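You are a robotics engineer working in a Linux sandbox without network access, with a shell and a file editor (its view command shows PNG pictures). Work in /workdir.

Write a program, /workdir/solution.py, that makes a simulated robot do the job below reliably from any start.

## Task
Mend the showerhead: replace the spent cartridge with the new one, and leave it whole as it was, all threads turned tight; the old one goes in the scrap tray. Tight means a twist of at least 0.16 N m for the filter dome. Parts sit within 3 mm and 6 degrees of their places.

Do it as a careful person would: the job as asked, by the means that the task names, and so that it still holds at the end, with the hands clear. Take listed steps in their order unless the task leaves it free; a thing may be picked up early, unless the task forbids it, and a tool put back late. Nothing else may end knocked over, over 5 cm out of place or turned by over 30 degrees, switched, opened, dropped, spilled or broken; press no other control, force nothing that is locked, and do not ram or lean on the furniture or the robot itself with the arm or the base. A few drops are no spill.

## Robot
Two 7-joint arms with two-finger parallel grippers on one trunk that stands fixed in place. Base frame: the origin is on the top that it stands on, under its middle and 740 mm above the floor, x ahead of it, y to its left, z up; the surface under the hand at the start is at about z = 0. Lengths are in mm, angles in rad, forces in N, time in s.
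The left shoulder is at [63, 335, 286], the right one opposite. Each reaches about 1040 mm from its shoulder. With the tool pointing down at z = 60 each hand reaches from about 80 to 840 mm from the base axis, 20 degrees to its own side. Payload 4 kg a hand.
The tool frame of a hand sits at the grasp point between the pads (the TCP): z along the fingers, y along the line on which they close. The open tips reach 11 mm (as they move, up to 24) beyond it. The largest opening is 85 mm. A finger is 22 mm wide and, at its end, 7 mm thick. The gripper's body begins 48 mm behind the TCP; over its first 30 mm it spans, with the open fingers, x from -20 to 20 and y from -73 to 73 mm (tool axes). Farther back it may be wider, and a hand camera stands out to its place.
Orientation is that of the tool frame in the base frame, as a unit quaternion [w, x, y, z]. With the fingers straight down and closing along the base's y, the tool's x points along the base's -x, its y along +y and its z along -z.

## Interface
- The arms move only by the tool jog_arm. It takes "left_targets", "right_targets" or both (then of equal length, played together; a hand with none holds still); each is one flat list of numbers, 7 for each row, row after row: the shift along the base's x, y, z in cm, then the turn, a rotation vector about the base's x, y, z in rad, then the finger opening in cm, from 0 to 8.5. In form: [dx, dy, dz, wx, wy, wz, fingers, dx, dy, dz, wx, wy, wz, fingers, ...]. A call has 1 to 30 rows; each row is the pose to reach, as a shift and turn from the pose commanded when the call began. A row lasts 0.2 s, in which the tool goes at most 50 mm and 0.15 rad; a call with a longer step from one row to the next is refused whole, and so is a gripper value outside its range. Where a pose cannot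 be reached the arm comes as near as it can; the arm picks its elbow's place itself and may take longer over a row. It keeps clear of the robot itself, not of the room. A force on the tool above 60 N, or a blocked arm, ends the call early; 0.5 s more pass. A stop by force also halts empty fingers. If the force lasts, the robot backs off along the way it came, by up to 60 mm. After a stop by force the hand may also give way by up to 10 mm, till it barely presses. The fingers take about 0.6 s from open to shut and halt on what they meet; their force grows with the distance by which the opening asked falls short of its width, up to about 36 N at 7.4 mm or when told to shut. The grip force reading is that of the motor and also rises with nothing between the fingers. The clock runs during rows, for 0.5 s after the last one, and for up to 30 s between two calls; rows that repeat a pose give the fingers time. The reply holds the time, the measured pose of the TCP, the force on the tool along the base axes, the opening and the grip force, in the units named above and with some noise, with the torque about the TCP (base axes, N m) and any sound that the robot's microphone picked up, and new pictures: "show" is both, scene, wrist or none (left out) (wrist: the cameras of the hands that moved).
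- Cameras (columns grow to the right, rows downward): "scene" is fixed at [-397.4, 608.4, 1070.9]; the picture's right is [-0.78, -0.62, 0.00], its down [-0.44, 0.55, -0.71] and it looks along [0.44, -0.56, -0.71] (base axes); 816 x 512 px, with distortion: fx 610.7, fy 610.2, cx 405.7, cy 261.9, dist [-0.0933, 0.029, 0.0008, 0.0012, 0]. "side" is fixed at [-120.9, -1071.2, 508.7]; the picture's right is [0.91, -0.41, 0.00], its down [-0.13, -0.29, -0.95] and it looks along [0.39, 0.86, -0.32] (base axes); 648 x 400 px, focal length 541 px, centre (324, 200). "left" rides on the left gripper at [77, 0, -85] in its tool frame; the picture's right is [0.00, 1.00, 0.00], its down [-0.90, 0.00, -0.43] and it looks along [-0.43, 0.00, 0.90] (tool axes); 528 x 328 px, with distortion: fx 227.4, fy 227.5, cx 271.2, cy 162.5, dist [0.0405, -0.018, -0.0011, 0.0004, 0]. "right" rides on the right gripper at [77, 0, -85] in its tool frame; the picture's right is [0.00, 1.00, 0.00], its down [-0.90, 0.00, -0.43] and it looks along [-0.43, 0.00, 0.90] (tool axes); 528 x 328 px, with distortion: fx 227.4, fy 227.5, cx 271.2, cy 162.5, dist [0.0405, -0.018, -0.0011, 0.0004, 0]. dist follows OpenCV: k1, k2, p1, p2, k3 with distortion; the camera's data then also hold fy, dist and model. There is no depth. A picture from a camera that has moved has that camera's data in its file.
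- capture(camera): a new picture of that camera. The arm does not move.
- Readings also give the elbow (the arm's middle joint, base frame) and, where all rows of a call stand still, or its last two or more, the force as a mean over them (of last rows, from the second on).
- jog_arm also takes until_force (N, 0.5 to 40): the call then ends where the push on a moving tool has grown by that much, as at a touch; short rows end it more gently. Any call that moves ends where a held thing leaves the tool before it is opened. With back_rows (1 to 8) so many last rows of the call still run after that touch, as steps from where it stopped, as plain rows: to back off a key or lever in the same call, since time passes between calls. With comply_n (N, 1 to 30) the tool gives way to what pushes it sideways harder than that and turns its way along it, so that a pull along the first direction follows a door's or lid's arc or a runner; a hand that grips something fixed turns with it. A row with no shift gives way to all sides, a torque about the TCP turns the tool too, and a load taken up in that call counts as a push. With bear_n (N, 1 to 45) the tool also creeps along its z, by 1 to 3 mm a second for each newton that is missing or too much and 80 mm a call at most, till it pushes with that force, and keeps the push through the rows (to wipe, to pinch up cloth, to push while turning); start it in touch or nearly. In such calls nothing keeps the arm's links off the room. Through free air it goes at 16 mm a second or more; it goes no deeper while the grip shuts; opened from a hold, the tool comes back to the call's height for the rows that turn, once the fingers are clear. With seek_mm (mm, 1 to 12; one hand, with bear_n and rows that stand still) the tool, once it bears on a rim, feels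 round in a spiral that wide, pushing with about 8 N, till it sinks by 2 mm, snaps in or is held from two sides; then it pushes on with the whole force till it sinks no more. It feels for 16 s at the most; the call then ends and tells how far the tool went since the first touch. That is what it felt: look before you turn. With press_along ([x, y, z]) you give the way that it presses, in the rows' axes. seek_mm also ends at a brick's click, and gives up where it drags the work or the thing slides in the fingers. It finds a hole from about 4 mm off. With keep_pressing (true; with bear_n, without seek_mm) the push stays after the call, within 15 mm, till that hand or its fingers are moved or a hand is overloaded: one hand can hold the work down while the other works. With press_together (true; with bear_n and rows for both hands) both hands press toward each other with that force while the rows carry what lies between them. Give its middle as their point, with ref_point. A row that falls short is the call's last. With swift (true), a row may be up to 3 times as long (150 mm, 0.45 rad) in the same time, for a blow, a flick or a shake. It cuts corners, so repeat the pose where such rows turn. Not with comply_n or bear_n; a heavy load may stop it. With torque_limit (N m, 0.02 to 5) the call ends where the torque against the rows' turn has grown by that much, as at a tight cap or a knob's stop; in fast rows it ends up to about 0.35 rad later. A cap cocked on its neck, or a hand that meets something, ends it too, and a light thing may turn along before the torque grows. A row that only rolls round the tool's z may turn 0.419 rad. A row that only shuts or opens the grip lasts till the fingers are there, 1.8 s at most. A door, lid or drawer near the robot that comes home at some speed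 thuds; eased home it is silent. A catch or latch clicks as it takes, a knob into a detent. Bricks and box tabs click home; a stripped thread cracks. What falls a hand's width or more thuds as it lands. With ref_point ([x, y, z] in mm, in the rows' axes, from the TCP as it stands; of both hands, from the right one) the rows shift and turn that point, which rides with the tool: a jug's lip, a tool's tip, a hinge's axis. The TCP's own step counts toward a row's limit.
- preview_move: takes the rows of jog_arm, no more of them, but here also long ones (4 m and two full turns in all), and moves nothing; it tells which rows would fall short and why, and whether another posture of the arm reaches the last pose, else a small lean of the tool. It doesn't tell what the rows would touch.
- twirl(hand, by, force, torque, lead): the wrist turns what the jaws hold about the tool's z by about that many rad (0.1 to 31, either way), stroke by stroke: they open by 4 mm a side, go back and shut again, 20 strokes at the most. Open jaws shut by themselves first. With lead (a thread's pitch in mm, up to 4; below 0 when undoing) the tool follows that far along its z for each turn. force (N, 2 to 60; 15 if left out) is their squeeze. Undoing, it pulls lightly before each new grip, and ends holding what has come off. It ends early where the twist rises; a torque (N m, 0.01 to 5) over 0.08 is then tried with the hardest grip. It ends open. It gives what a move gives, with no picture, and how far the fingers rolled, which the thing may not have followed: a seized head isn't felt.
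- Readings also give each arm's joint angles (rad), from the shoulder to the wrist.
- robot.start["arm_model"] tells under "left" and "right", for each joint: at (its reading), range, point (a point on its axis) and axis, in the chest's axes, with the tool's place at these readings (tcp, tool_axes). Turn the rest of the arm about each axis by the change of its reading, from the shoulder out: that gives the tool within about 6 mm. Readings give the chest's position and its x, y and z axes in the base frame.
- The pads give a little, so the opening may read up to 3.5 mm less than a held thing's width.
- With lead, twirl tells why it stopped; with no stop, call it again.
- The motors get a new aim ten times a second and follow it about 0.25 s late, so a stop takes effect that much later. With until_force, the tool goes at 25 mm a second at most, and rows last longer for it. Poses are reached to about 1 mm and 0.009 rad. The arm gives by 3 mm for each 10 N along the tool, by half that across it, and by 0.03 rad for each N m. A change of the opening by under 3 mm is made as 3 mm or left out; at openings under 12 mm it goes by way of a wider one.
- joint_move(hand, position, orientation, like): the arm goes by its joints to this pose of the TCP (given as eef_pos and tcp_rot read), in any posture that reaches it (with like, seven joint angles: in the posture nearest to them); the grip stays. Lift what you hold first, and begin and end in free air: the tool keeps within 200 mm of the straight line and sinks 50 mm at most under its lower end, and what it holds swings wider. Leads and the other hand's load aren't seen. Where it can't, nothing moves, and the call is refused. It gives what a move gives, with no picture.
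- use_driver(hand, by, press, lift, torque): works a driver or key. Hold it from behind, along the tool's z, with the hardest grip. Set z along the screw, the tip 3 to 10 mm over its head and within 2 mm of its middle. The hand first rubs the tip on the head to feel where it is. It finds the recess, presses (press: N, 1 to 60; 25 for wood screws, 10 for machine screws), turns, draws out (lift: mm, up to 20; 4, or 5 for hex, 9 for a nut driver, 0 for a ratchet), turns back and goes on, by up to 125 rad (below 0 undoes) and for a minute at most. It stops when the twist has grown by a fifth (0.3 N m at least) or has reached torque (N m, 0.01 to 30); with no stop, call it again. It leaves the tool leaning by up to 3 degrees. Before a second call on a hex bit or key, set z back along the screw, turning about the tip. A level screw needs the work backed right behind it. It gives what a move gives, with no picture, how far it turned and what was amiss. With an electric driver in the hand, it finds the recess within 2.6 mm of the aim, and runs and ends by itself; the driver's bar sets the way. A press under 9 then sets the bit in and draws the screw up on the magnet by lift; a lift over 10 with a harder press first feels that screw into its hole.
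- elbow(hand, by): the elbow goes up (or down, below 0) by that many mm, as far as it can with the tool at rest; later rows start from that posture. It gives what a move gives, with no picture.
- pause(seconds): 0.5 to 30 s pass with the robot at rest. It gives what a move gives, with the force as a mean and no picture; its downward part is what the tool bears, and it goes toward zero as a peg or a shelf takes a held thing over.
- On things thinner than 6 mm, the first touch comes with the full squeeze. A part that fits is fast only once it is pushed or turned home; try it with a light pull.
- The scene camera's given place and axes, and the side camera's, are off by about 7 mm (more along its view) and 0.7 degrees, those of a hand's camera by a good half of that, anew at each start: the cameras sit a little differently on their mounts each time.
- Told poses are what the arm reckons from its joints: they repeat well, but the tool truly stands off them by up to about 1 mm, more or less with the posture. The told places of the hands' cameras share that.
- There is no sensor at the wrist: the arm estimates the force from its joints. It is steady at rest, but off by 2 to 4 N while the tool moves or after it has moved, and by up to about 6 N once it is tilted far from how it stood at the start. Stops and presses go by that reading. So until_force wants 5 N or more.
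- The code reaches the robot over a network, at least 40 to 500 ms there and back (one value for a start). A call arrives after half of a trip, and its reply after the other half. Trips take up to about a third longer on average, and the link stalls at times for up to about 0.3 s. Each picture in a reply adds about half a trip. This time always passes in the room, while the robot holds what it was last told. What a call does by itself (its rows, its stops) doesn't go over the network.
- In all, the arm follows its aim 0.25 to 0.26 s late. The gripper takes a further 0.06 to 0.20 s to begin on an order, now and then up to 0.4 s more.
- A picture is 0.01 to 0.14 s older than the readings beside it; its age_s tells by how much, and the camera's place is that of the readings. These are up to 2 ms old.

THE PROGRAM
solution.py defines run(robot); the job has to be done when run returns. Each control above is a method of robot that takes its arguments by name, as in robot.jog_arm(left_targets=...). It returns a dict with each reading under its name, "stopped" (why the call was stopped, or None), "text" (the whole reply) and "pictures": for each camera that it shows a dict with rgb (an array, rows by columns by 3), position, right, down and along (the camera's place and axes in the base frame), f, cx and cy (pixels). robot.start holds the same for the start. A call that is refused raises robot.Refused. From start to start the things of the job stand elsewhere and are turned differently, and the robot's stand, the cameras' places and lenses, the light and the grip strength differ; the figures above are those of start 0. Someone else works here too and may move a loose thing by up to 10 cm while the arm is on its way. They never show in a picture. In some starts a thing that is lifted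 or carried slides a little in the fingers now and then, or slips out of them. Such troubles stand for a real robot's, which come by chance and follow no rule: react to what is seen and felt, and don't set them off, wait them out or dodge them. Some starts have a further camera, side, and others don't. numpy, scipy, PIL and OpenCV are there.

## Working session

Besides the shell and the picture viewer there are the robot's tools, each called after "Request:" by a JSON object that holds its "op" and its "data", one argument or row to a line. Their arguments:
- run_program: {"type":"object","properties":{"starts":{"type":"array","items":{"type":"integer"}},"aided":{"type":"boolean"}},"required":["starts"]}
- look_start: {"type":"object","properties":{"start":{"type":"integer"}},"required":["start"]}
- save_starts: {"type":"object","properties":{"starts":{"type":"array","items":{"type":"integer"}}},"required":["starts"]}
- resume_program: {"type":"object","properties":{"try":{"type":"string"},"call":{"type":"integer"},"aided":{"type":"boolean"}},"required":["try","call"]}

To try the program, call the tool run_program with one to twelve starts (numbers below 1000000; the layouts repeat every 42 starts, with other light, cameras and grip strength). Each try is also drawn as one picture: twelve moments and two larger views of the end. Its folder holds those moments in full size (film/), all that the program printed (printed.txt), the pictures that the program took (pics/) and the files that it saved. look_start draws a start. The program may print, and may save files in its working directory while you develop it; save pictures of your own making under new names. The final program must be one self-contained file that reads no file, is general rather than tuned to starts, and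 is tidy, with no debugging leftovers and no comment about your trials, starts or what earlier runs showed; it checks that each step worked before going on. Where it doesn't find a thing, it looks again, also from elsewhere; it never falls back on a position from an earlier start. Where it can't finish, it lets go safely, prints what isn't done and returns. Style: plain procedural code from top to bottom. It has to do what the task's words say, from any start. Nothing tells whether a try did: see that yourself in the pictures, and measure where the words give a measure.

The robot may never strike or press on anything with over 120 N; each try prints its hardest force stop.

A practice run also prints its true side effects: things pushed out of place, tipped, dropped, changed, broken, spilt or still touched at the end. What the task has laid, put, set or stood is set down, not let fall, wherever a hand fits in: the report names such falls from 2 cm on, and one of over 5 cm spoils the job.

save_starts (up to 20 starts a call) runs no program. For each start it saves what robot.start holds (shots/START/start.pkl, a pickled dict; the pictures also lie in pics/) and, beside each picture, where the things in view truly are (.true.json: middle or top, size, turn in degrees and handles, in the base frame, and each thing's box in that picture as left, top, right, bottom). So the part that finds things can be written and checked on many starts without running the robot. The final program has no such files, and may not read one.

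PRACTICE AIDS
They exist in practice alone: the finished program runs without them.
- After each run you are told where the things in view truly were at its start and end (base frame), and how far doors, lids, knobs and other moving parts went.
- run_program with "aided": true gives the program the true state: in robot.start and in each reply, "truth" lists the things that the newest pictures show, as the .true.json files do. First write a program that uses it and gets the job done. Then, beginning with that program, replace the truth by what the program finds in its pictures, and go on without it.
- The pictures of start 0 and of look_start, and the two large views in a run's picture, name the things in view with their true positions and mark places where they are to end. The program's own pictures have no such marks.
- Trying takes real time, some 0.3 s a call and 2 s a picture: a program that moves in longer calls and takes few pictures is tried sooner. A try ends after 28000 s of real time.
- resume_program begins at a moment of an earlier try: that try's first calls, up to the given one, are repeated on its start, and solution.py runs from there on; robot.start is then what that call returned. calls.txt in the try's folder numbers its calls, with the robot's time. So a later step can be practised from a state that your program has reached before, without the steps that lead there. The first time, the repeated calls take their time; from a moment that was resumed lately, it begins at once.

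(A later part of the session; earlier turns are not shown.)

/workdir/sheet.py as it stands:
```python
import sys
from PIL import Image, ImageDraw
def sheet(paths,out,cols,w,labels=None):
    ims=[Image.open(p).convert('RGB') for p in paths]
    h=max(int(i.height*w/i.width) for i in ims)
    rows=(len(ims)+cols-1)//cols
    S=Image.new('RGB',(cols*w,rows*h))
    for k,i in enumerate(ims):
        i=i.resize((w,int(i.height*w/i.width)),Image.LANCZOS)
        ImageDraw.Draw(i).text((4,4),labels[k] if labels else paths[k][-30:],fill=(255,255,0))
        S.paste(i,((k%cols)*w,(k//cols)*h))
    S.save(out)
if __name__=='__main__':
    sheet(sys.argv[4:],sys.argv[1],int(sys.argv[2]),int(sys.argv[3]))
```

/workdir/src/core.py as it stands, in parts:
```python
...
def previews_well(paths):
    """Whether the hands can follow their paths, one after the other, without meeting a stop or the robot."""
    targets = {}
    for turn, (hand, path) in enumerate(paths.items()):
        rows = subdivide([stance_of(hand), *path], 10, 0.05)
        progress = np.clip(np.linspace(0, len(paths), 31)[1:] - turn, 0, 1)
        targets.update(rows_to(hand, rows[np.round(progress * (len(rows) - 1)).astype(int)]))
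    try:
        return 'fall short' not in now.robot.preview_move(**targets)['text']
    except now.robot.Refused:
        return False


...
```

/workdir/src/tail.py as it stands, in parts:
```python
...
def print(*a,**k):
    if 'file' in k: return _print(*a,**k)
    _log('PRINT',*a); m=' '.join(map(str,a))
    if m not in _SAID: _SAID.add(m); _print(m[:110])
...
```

```bash
cd /workdir && cp src/core.py src/core_v18.py; cp src/core.py solution.py; for n in $(grep pause runs/063_start399/calls.txt | head -4 | cut -d' ' -f1); do sed -n "$((n-14)),$((n))p" runs/063_start399/calls.txt | sed 's/ s / /; s/preview_move/pv/; s/jog_arm/jog/' | tr '\n' ';'; echo; done; python3 - <<'EOF'
import glob,json
fs=sorted(glob.glob('/workdir/runs/063_start399/pics/*.png'))[4:]
print([f.split('/')[-1][:-4] for f in fs[10:48]])
EOF
python3 sheet.py v/a.png 6 264 $(ls runs/063_start399/pics/*.png | sed -n 16,45p)
```

```text
99 192.8 pv;100 194.6 jog;101 194.8 capture;102 198.5 jog;103 199.7 jog;104 199.8 capture;105 202.1 jog;106 203.3 jog;107 203.4 capture;108 204.5 jog;109 204.7 capture;110 205.8 jog;111 205.9 capture;112 207.2 jog;113 209.3 pause;
123 218.9 elbow;124 219.1 pv;125 219.5 pv;126 220.6 jog;127 220.7 capture;128 224.5 jog;129 225.7 jog;130 225.8 capture;131 227.6 jog;132 228.8 jog;133 228.9 capture;134 230.0 jog;135 230.1 capture;136 231.7 jog;137 233.8 pause;
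154 252.6 jog;155 252.7 capture;156 254.5 jog;157 255.7 jog;158 255.9 capture;159 257.0 jog;160 257.1 capture;161 258.2 jog;162 258.3 capture;163 259.6 jog;164 260.0 pv;165 262.6 jog;166 262.7 capture;167 263.3 jog;168 265.4 pause;
252 386.1 jog;253 387.8 jog;254 387.9 capture;255 389.3 pv;256 389.5 pv;257 390.9 jog;258 391.0 capture;259 393.5 jog;260 394.7 jog;261 394.8 capture;262 396.6 jog;263 397.8 jog;264 397.9 pv;265 399.5 jog;266 401.6 pause;
['052_left', '125_left', '129_left', '132_left', '134_left', '136_left', '145_left', '148_left', '153_left', '157_left', '160_left', '162_left', '171_left', '175_left', '180_left', '184_left', '187_left', '189_left', '191_left', '195_left', '204_left', '207_left', '211_left', '215_left', '218_left', '220_left', '222_left', '226_left', '232_left', '246_left', '249_left', '255_left', '261_left', '277_left', '280_left', '285_left', '290_left', '295_left']
```

View /workdir/v/a.png

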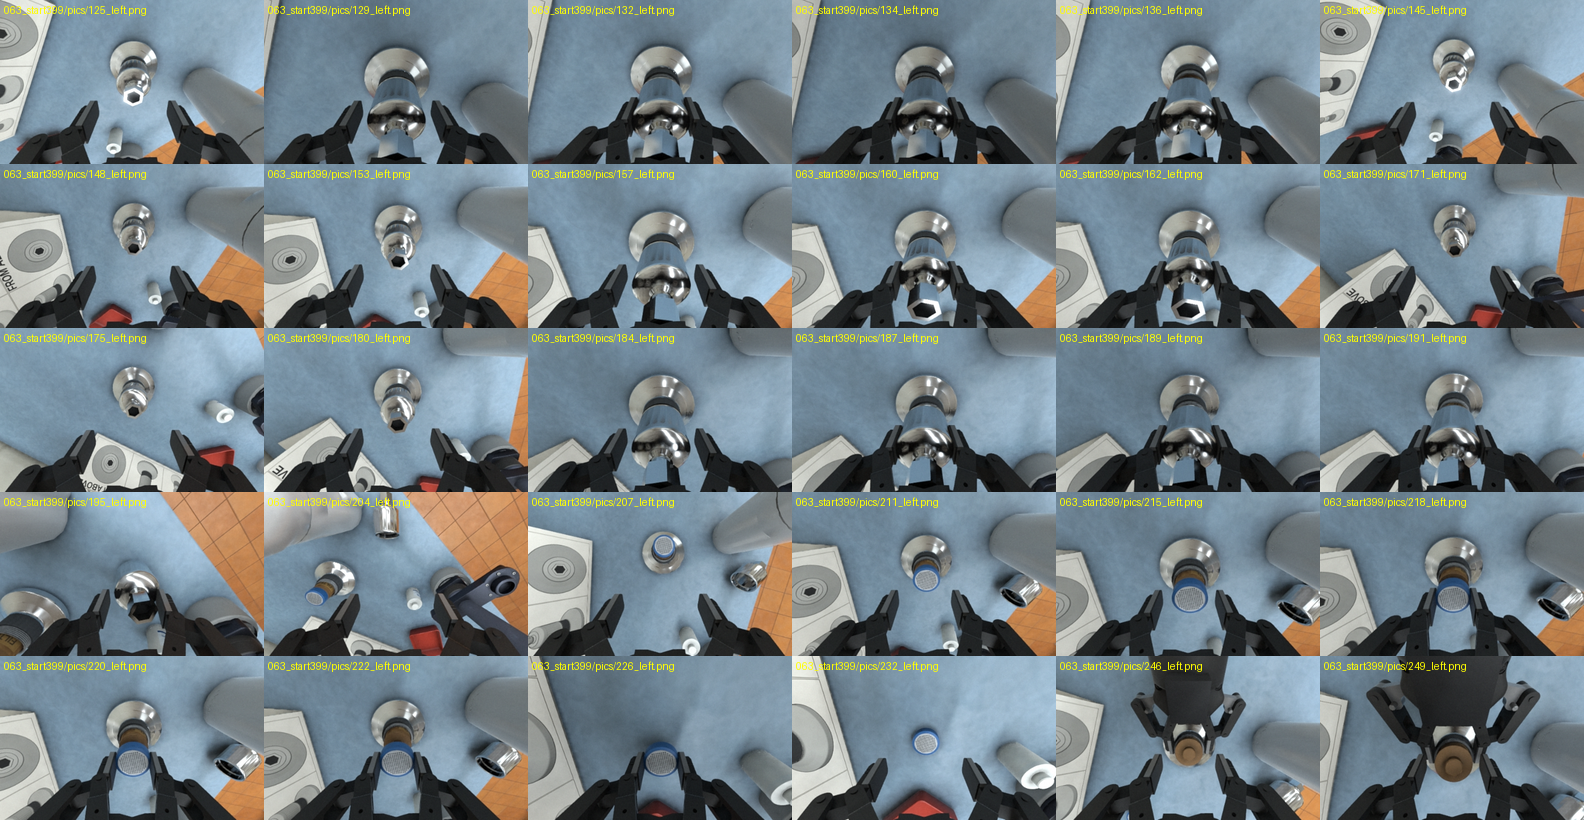

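```bash
cd /workdir && awk 'length>120' solution.py; cmp solution.py src/core.py && md5sum solution.py
```

```text
a7d915f8924aa43e4d87962dbc6daaa2  solution.py
```

Request:
{"op": "run_program", "data": {
  "starts": [422,423,424,425,426,427,428,429,430,431,432,433]
}}

```text
start 422: the program ran to its end; ended at 618 s after 341 calls; force stops 0; side effects: none; picture: runs/068_start422/film.png
truly, at the start (base frame, mm): showerhead body middle [179.0, 33.0, 31.0], turned 106.0 degrees; new cartridge middle [12.0, 208.0, 33.0], turned 86.0 degrees; filter dome middle [179.0, 33.0, 94.0], turned 106.0 degrees; shower scrap top [129.0, -155.0, 4.0], turned 65.0 degrees; scrap tray middle [129.0, -155.0, 15.0], turned 65.0 degrees
truly, at the end (base frame, mm): showerhead body middle [179.0, 36.0, 31.0], turned 96.0 degrees; new cartridge middle [179.0, 36.0, 61.0], turned 16.0 degrees; filter dome middle [179.0, 36.0, 94.0], turned 166.0 degrees; spent cartridge middle [127.0, -156.0, 37.0], turned -27.0 degrees; shower scrap top [129.0, -155.0, 4.0], turned 65.0 degrees
The showerhead is mended.

start 423: the program ran to its end; ended at 685 s after 358 calls; force stops 0; side effects: none; picture: runs/068_start423/film.png
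truly, at the start (base frame, mm): showerhead body middle [120.0, -129.0, 31.0], turned 31.0 degrees; new cartridge middle [152.0, 112.0, 33.0], turned 158.0 degrees; filter dome middle [120.0, -129.0, 94.0], turned 31.0 degrees; shower scrap top [264.0, -329.0, 4.0], turned 132.0 degrees; scrap tray middle [264.0, -329.0, 15.0], turned 132.0 degrees
truly, at the end (base frame, mm): showerhead body middle [121.0, -131.0, 31.0], turned 27.0 degrees; new cartridge middle [121.0, -131.0, 61.0], turned 113.0 degrees; filter dome middle [121.0, -131.0, 94.0], turned 98.0 degrees; spent cartridge middle [265.0, -329.0, 37.0], turned 105.0 degrees; shower scrap top [264.0, -329.0, 4.0], turned 132.0 degrees
The showerhead is mended.

start 424: the program ran to its end; ended at 913 s after 533 calls; force stops 0; side effects: none; picture: runs/068_start424/film.png
truly, at the start (base frame, mm): showerhead body middle [190.0, -30.0, 31.0], turned -89.0 degrees; new cartridge middle [161.0, -217.0, 33.0], turned 180.0 degrees; filter dome middle [190.0, -30.0, 94.0], turned -89.0 degrees; shower scrap top [172.0, 124.0, 4.0], turned -92.0 degrees; leaflet middle [420.0, -61.0, 133.0], turned -108.0 degrees
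truly, at the end (base frame, mm): showerhead body middle [189.0, -34.0, 31.0], turned -98.0 degrees; new cartridge middle [189.0, -34.0, 61.0], turned 171.0 degrees; filter dome middle [189.0, -34.0, 94.0], turned -151.0 degrees; spent cartridge middle [171.0, 125.0, 37.0], turned 166.0 degrees; shower scrap top [172.0, 124.0, 4.0], turned -92.0 degrees
the right arm fell short: out of reach
the hand met something on its way down to the spent cartridge
the dome slipped out of the fingers
the hand met something on its way down to the dome
The showerhead is mended.

start 425: the program ran to its end; ended at 661 s after 406 calls; force stops 0; side effects: none; picture: runs/068_start425/film.png
truly, at the start (base frame, mm): showerhead body middle [145.0, -49.0, 31.0], turned -35.0 degrees; new cartridge middle [41.0, -173.0, 33.0], turned 108.0 degrees; filter dome middle [145.0, -49.0, 94.0], turned -35.0 degrees; shower scrap top [77.0, 165.0, 4.0], turned -71.0 degrees; leaflet middle [373.0, -67.0, 133.0], turned -85.0 degrees
truly, at the end (base frame, mm): showerhead body middle [144.0, -50.0, 31.0], turned -40.0 degrees; new cartridge middle [144.0, -50.0, 61.0], turned 66.0 degrees; filter dome middle [144.0, -50.0, 94.0], turned -28.0 degrees; spent cartridge middle [74.0, 166.0, 37.0], turned 117.0 degrees; shower scrap top [77.0, 165.0, 4.0], turned -71.0 degrees
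the new cartridge slipped out of the fingers
The showerhead is mended.

start 426: the program ran to its end; ended at 649 s after 340 calls; force stops 0; side effects: none; picture: runs/068_start426/film.png
truly, at the start (base frame, mm): showerhead body middle [247.0, -112.0, 31.0], turned -73.0 degrees; new cartridge middle [162.0, -258.0, 33.0], turned 161.0 degrees; filter dome middle [247.0, -112.0, 94.0], turned -73.0 degrees; shower scrap top [133.0, 139.0, 4.0], turned -76.0 degrees; leaflet middle [498.0, -230.0, 133.0], turned -101.0 degrees
truly, at the end (base frame, mm): showerhead body middle [249.0, -114.0, 31.0], turned -78.0 degrees; new cartridge middle [249.0, -114.0, 61.0], turned 140.0 degrees; filter dome middle [249.0, -114.0, 94.0], turned 27.0 degrees; spent cartridge middle [138.0, 116.0, 37.0], turned -177.0 degrees; shower scrap top [133.0, 139.0, 4.0], turned -76.0 degrees
The showerhead is mended.

start 427: the program ran to its end; ended at 549 s after 334 calls; force stops 0; side effects: none; picture: runs/068_start427/film.png
truly, at the start (base frame, mm): showerhead body middle [327.0, 244.0, 31.0], turned -103.0 degrees; new cartridge middle [229.0, 122.0, 33.0], turned 119.0 degrees; filter dome middle [327.0, 244.0, 94.0], turned -103.0 degrees; shower scrap top [293.0, 475.0, 4.0], turned -119.0 degrees; leaflet middle [497.0, 69.0, 133.0], turned -126.0 degrees; scrap tray middle [293.0, 475.0, 15.0], turned -119.0 degrees
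truly, at the end (base frame, mm): showerhead body middle [327.0, 244.0, 31.0], turned -105.0 degrees; new cartridge middle [327.0, 244.0, 61.0], turned 116.0 degrees; filter dome middle [327.0, 244.0, 94.0], turned -3.0 degrees; spent cartridge middle [291.0, 475.0, 37.0], turned -133.0 degrees; shower scrap top [293.0, 475.0, 4.0], turned -119.0 degrees; leaflet middle [497.0, 69.0, 133.0], turned -126.0 degrees
The showerhead is mended.

start 428: the program ran to its end; ended at 632 s after 375 calls; force stops 0; side effects: none; picture: runs/068_start428/film.png
truly, at the start (base frame, mm): showerhead body middle [181.0, -29.0, 31.0], turned -53.0 degrees; new cartridge middle [236.0, -170.0, 33.0], turned -43.0 degrees; filter dome middle [181.0, -29.0, 94.0], turned -53.0 degrees; shower scrap top [251.0, 153.0, 4.0], turned -89.0 degrees; leaflet middle [481.0, -128.0, 133.0], turned -72.0 degrees; scrap tray middle [251.0, 153.0, 15.0], turned -89.0 degrees
truly, at the end (base frame, mm): showerhead body middle [180.0, -29.0, 31.0], turned -56.0 degrees; new cartridge middle [180.0, -29.0, 61.0], turned -45.0 degrees; filter dome middle [180.0, -29.0, 94.0], turned 47.0 degrees; spent cartridge middle [251.0, 155.0, 37.0], turned 84.0 degrees; shower scrap top [251.0, 153.0, 4.0], turned -89.0 degrees
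The showerhead is mended.

start 429: the program ran to its end; ended at 559 s after 352 calls; force stops 0; side effects: none; picture: runs/068_start429/film.png
truly, at the start (base frame, mm): showerhead body middle [185.0, -236.0, 31.0], turned 70.0 degrees; new cartridge middle [311.0, -303.0, 33.0], turned -154.0 degrees; filter dome middle [185.0, -236.0, 94.0], turned 70.0 degrees; shower scrap top [210.0, -506.0, 4.0], turned 83.0 degrees; scrap tray middle [210.0, -506.0, 15.0], turned 83.0 degrees
truly, at the end (base frame, mm): showerhead body middle [186.0, -242.0, 31.0], turned 47.0 degrees; new cartridge middle [186.0, -242.0, 61.0], turned 150.0 degrees; filter dome middle [186.0, -242.0, 94.0], turned -155.0 degrees; spent cartridge middle [211.0, -509.0, 37.0], turned 42.0 degrees; shower scrap top [210.0, -506.0, 4.0], turned 83.0 degrees; scrap tray middle [210.0, -506.0, 15.0], turned 83.0 degrees; leaflet middle [-131.0, -323.0, 133.0], turned 98.0 degrees
The showerhead is mended.

start 430: the program ran to its end; ended at 592 s after 337 calls; force stops 0; side effects: none; picture: runs/068_start430/film.png
truly, at the start (base frame, mm): showerhead body middle [203.0, -1.0, 31.0], turned -88.0 degrees; new cartridge middle [177.0, -162.0, 33.0], turned -9.0 degrees; filter dome middle [203.0, -1.0, 94.0], turned -88.0 degrees; shower scrap top [261.0, 158.0, 4.0], turned -98.0 degrees; leaflet middle [486.0, -64.0, 133.0], turned -82.0 degrees; scrap tray middle [261.0, 158.0, 15.0], turned -98.0 degrees
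truly, at the end (base frame, mm): showerhead body middle [204.0, -2.0, 31.0], turned -93.0 degrees; new cartridge middle [204.0, -2.0, 61.0], turned -45.0 degrees; filter dome middle [204.0, -2.0, 94.0], turned -10.0 degrees; spent cartridge middle [262.0, 160.0, 37.0], turned 18.0 degrees; shower scrap top [261.0, 158.0, 4.0], turned -98.0 degrees
The showerhead is mended.

start 431: the program ran to its end; ended at 568 s after 337 calls; force stops 0; side effects: none; picture: runs/068_start431/film.png
truly, at the start (base frame, mm): showerhead body middle [132.0, 92.0, 31.0], turned 61.0 degrees; new cartridge middle [1.0, 175.0, 33.0], turned -2.0 degrees; filter dome middle [132.0, 92.0, 94.0], turned 61.0 degrees; shower scrap top [133.0, -107.0, 4.0], turned 108.0 degrees; scrap tray middle [133.0, -107.0, 15.0], turned 108.0 degrees
truly, at the end (base frame, mm): showerhead body middle [131.0, 94.0, 31.0], turned 55.0 degrees; new cartridge middle [131.0, 94.0, 61.0], turned 67.0 degrees; filter dome middle [131.0, 94.0, 94.0], turned 126.0 degrees; spent cartridge middle [138.0, -125.0, 37.0], turned 16.0 degrees; shower scrap top [133.0, -107.0, 4.0], turned 108.0 degrees
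The showerhead is mended.

start 432: the program ran to its end; ended at 780 s after 424 calls; force stops 0; side effects: none; picture: runs/068_start432/film.png
truly, at the start (base frame, mm): showerhead body middle [8.0, -178.0, 31.0], turned -109.0 degrees; new cartridge middle [225.0, -433.0, 33.0], turned 129.0 degrees; filter dome middle [8.0, -178.0, 94.0], turned -109.0 degrees; shower scrap top [179.0, -153.0, 4.0], turned -111.0 degrees; leaflet middle [388.0, -90.0, 133.0], turned -88.0 degrees
truly, at the end (base frame, mm): showerhead body middle [7.0, -178.0, 31.0], turned -102.0 degrees; new cartridge middle [7.0, -179.0, 61.0], turned 92.0 degrees; filter dome middle [7.0, -178.0, 94.0], turned -11.0 degrees; spent cartridge middle [179.0, -152.0, 37.0], turned -48.0 degrees; shower scrap top [179.0, -153.0, 4.0], turned -111.0 degrees
The showerhead is mended.

start 433: the program ran to its end; ended at 668 s after 343 calls; force stops 0; side effects: none; picture: runs/068_start433/film.png
truly, at the start (base frame, mm): showerhead body middle [222.0, 301.0, 31.0], turned -128.0 degrees; new cartridge middle [21.0, 115.0, 33.0], turned -136.0 degrees; filter dome middle [222.0, 301.0, 94.0], turned -128.0 degrees; shower scrap top [186.0, 565.0, 4.0], turned -51.0 degrees; leaflet middle [464.0, 233.0, 133.0], turned -97.0 degrees; scrap tray middle [186.0, 565.0, 15.0], turned -51.0 degrees
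truly, at the end (base frame, mm): showerhead body middle [223.0, 305.0, 31.0], turned -132.0 degrees; new cartridge middle [223.0, 305.0, 61.0], turned -140.0 degrees; filter dome middle [223.0, 305.0, 94.0], turned -29.0 degrees; spent cartridge middle [186.0, 566.0, 37.0], turned 6.0 degrees; shower scrap top [186.0, 565.0, 4.0], turned -51.0 degrees; scrap tray middle [186.0, 565.0, 15.0], turned -51.0 degrees
The showerhead is mended.
```

```bash
cd /workdir && md5sum solution.py src/core.py src/core_v18.py && wc -l solution.py && ls runs | tail -20 && ls runs/068_start424 && cat runs/068_start424/printed.txt
```

```text
a7d915f8924aa43e4d87962dbc6daaa2  solution.py
a7d915f8924aa43e4d87962dbc6daaa2  src/core.py
a7d915f8924aa43e4d87962dbc6daaa2  src/core_v18.py
1931 solution.py
064_start419
064_start420
064_start421
065_start399
065_start410
065_start416
066_start410
067_start410
068_start422
068_start423
068_start424
068_start425
068_start426
068_start427
068_start428
068_start429
068_start430
068_start431
068_start432
068_start433
calls.txt
film
film.png
pics
printed.txt
solution.py
the right arm fell short: out of reach
the hand met something on its way down to the spent cartridge
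the dome slipped out of the fingers
the hand met something on its way down to the dome
The showerhead is mended.
```

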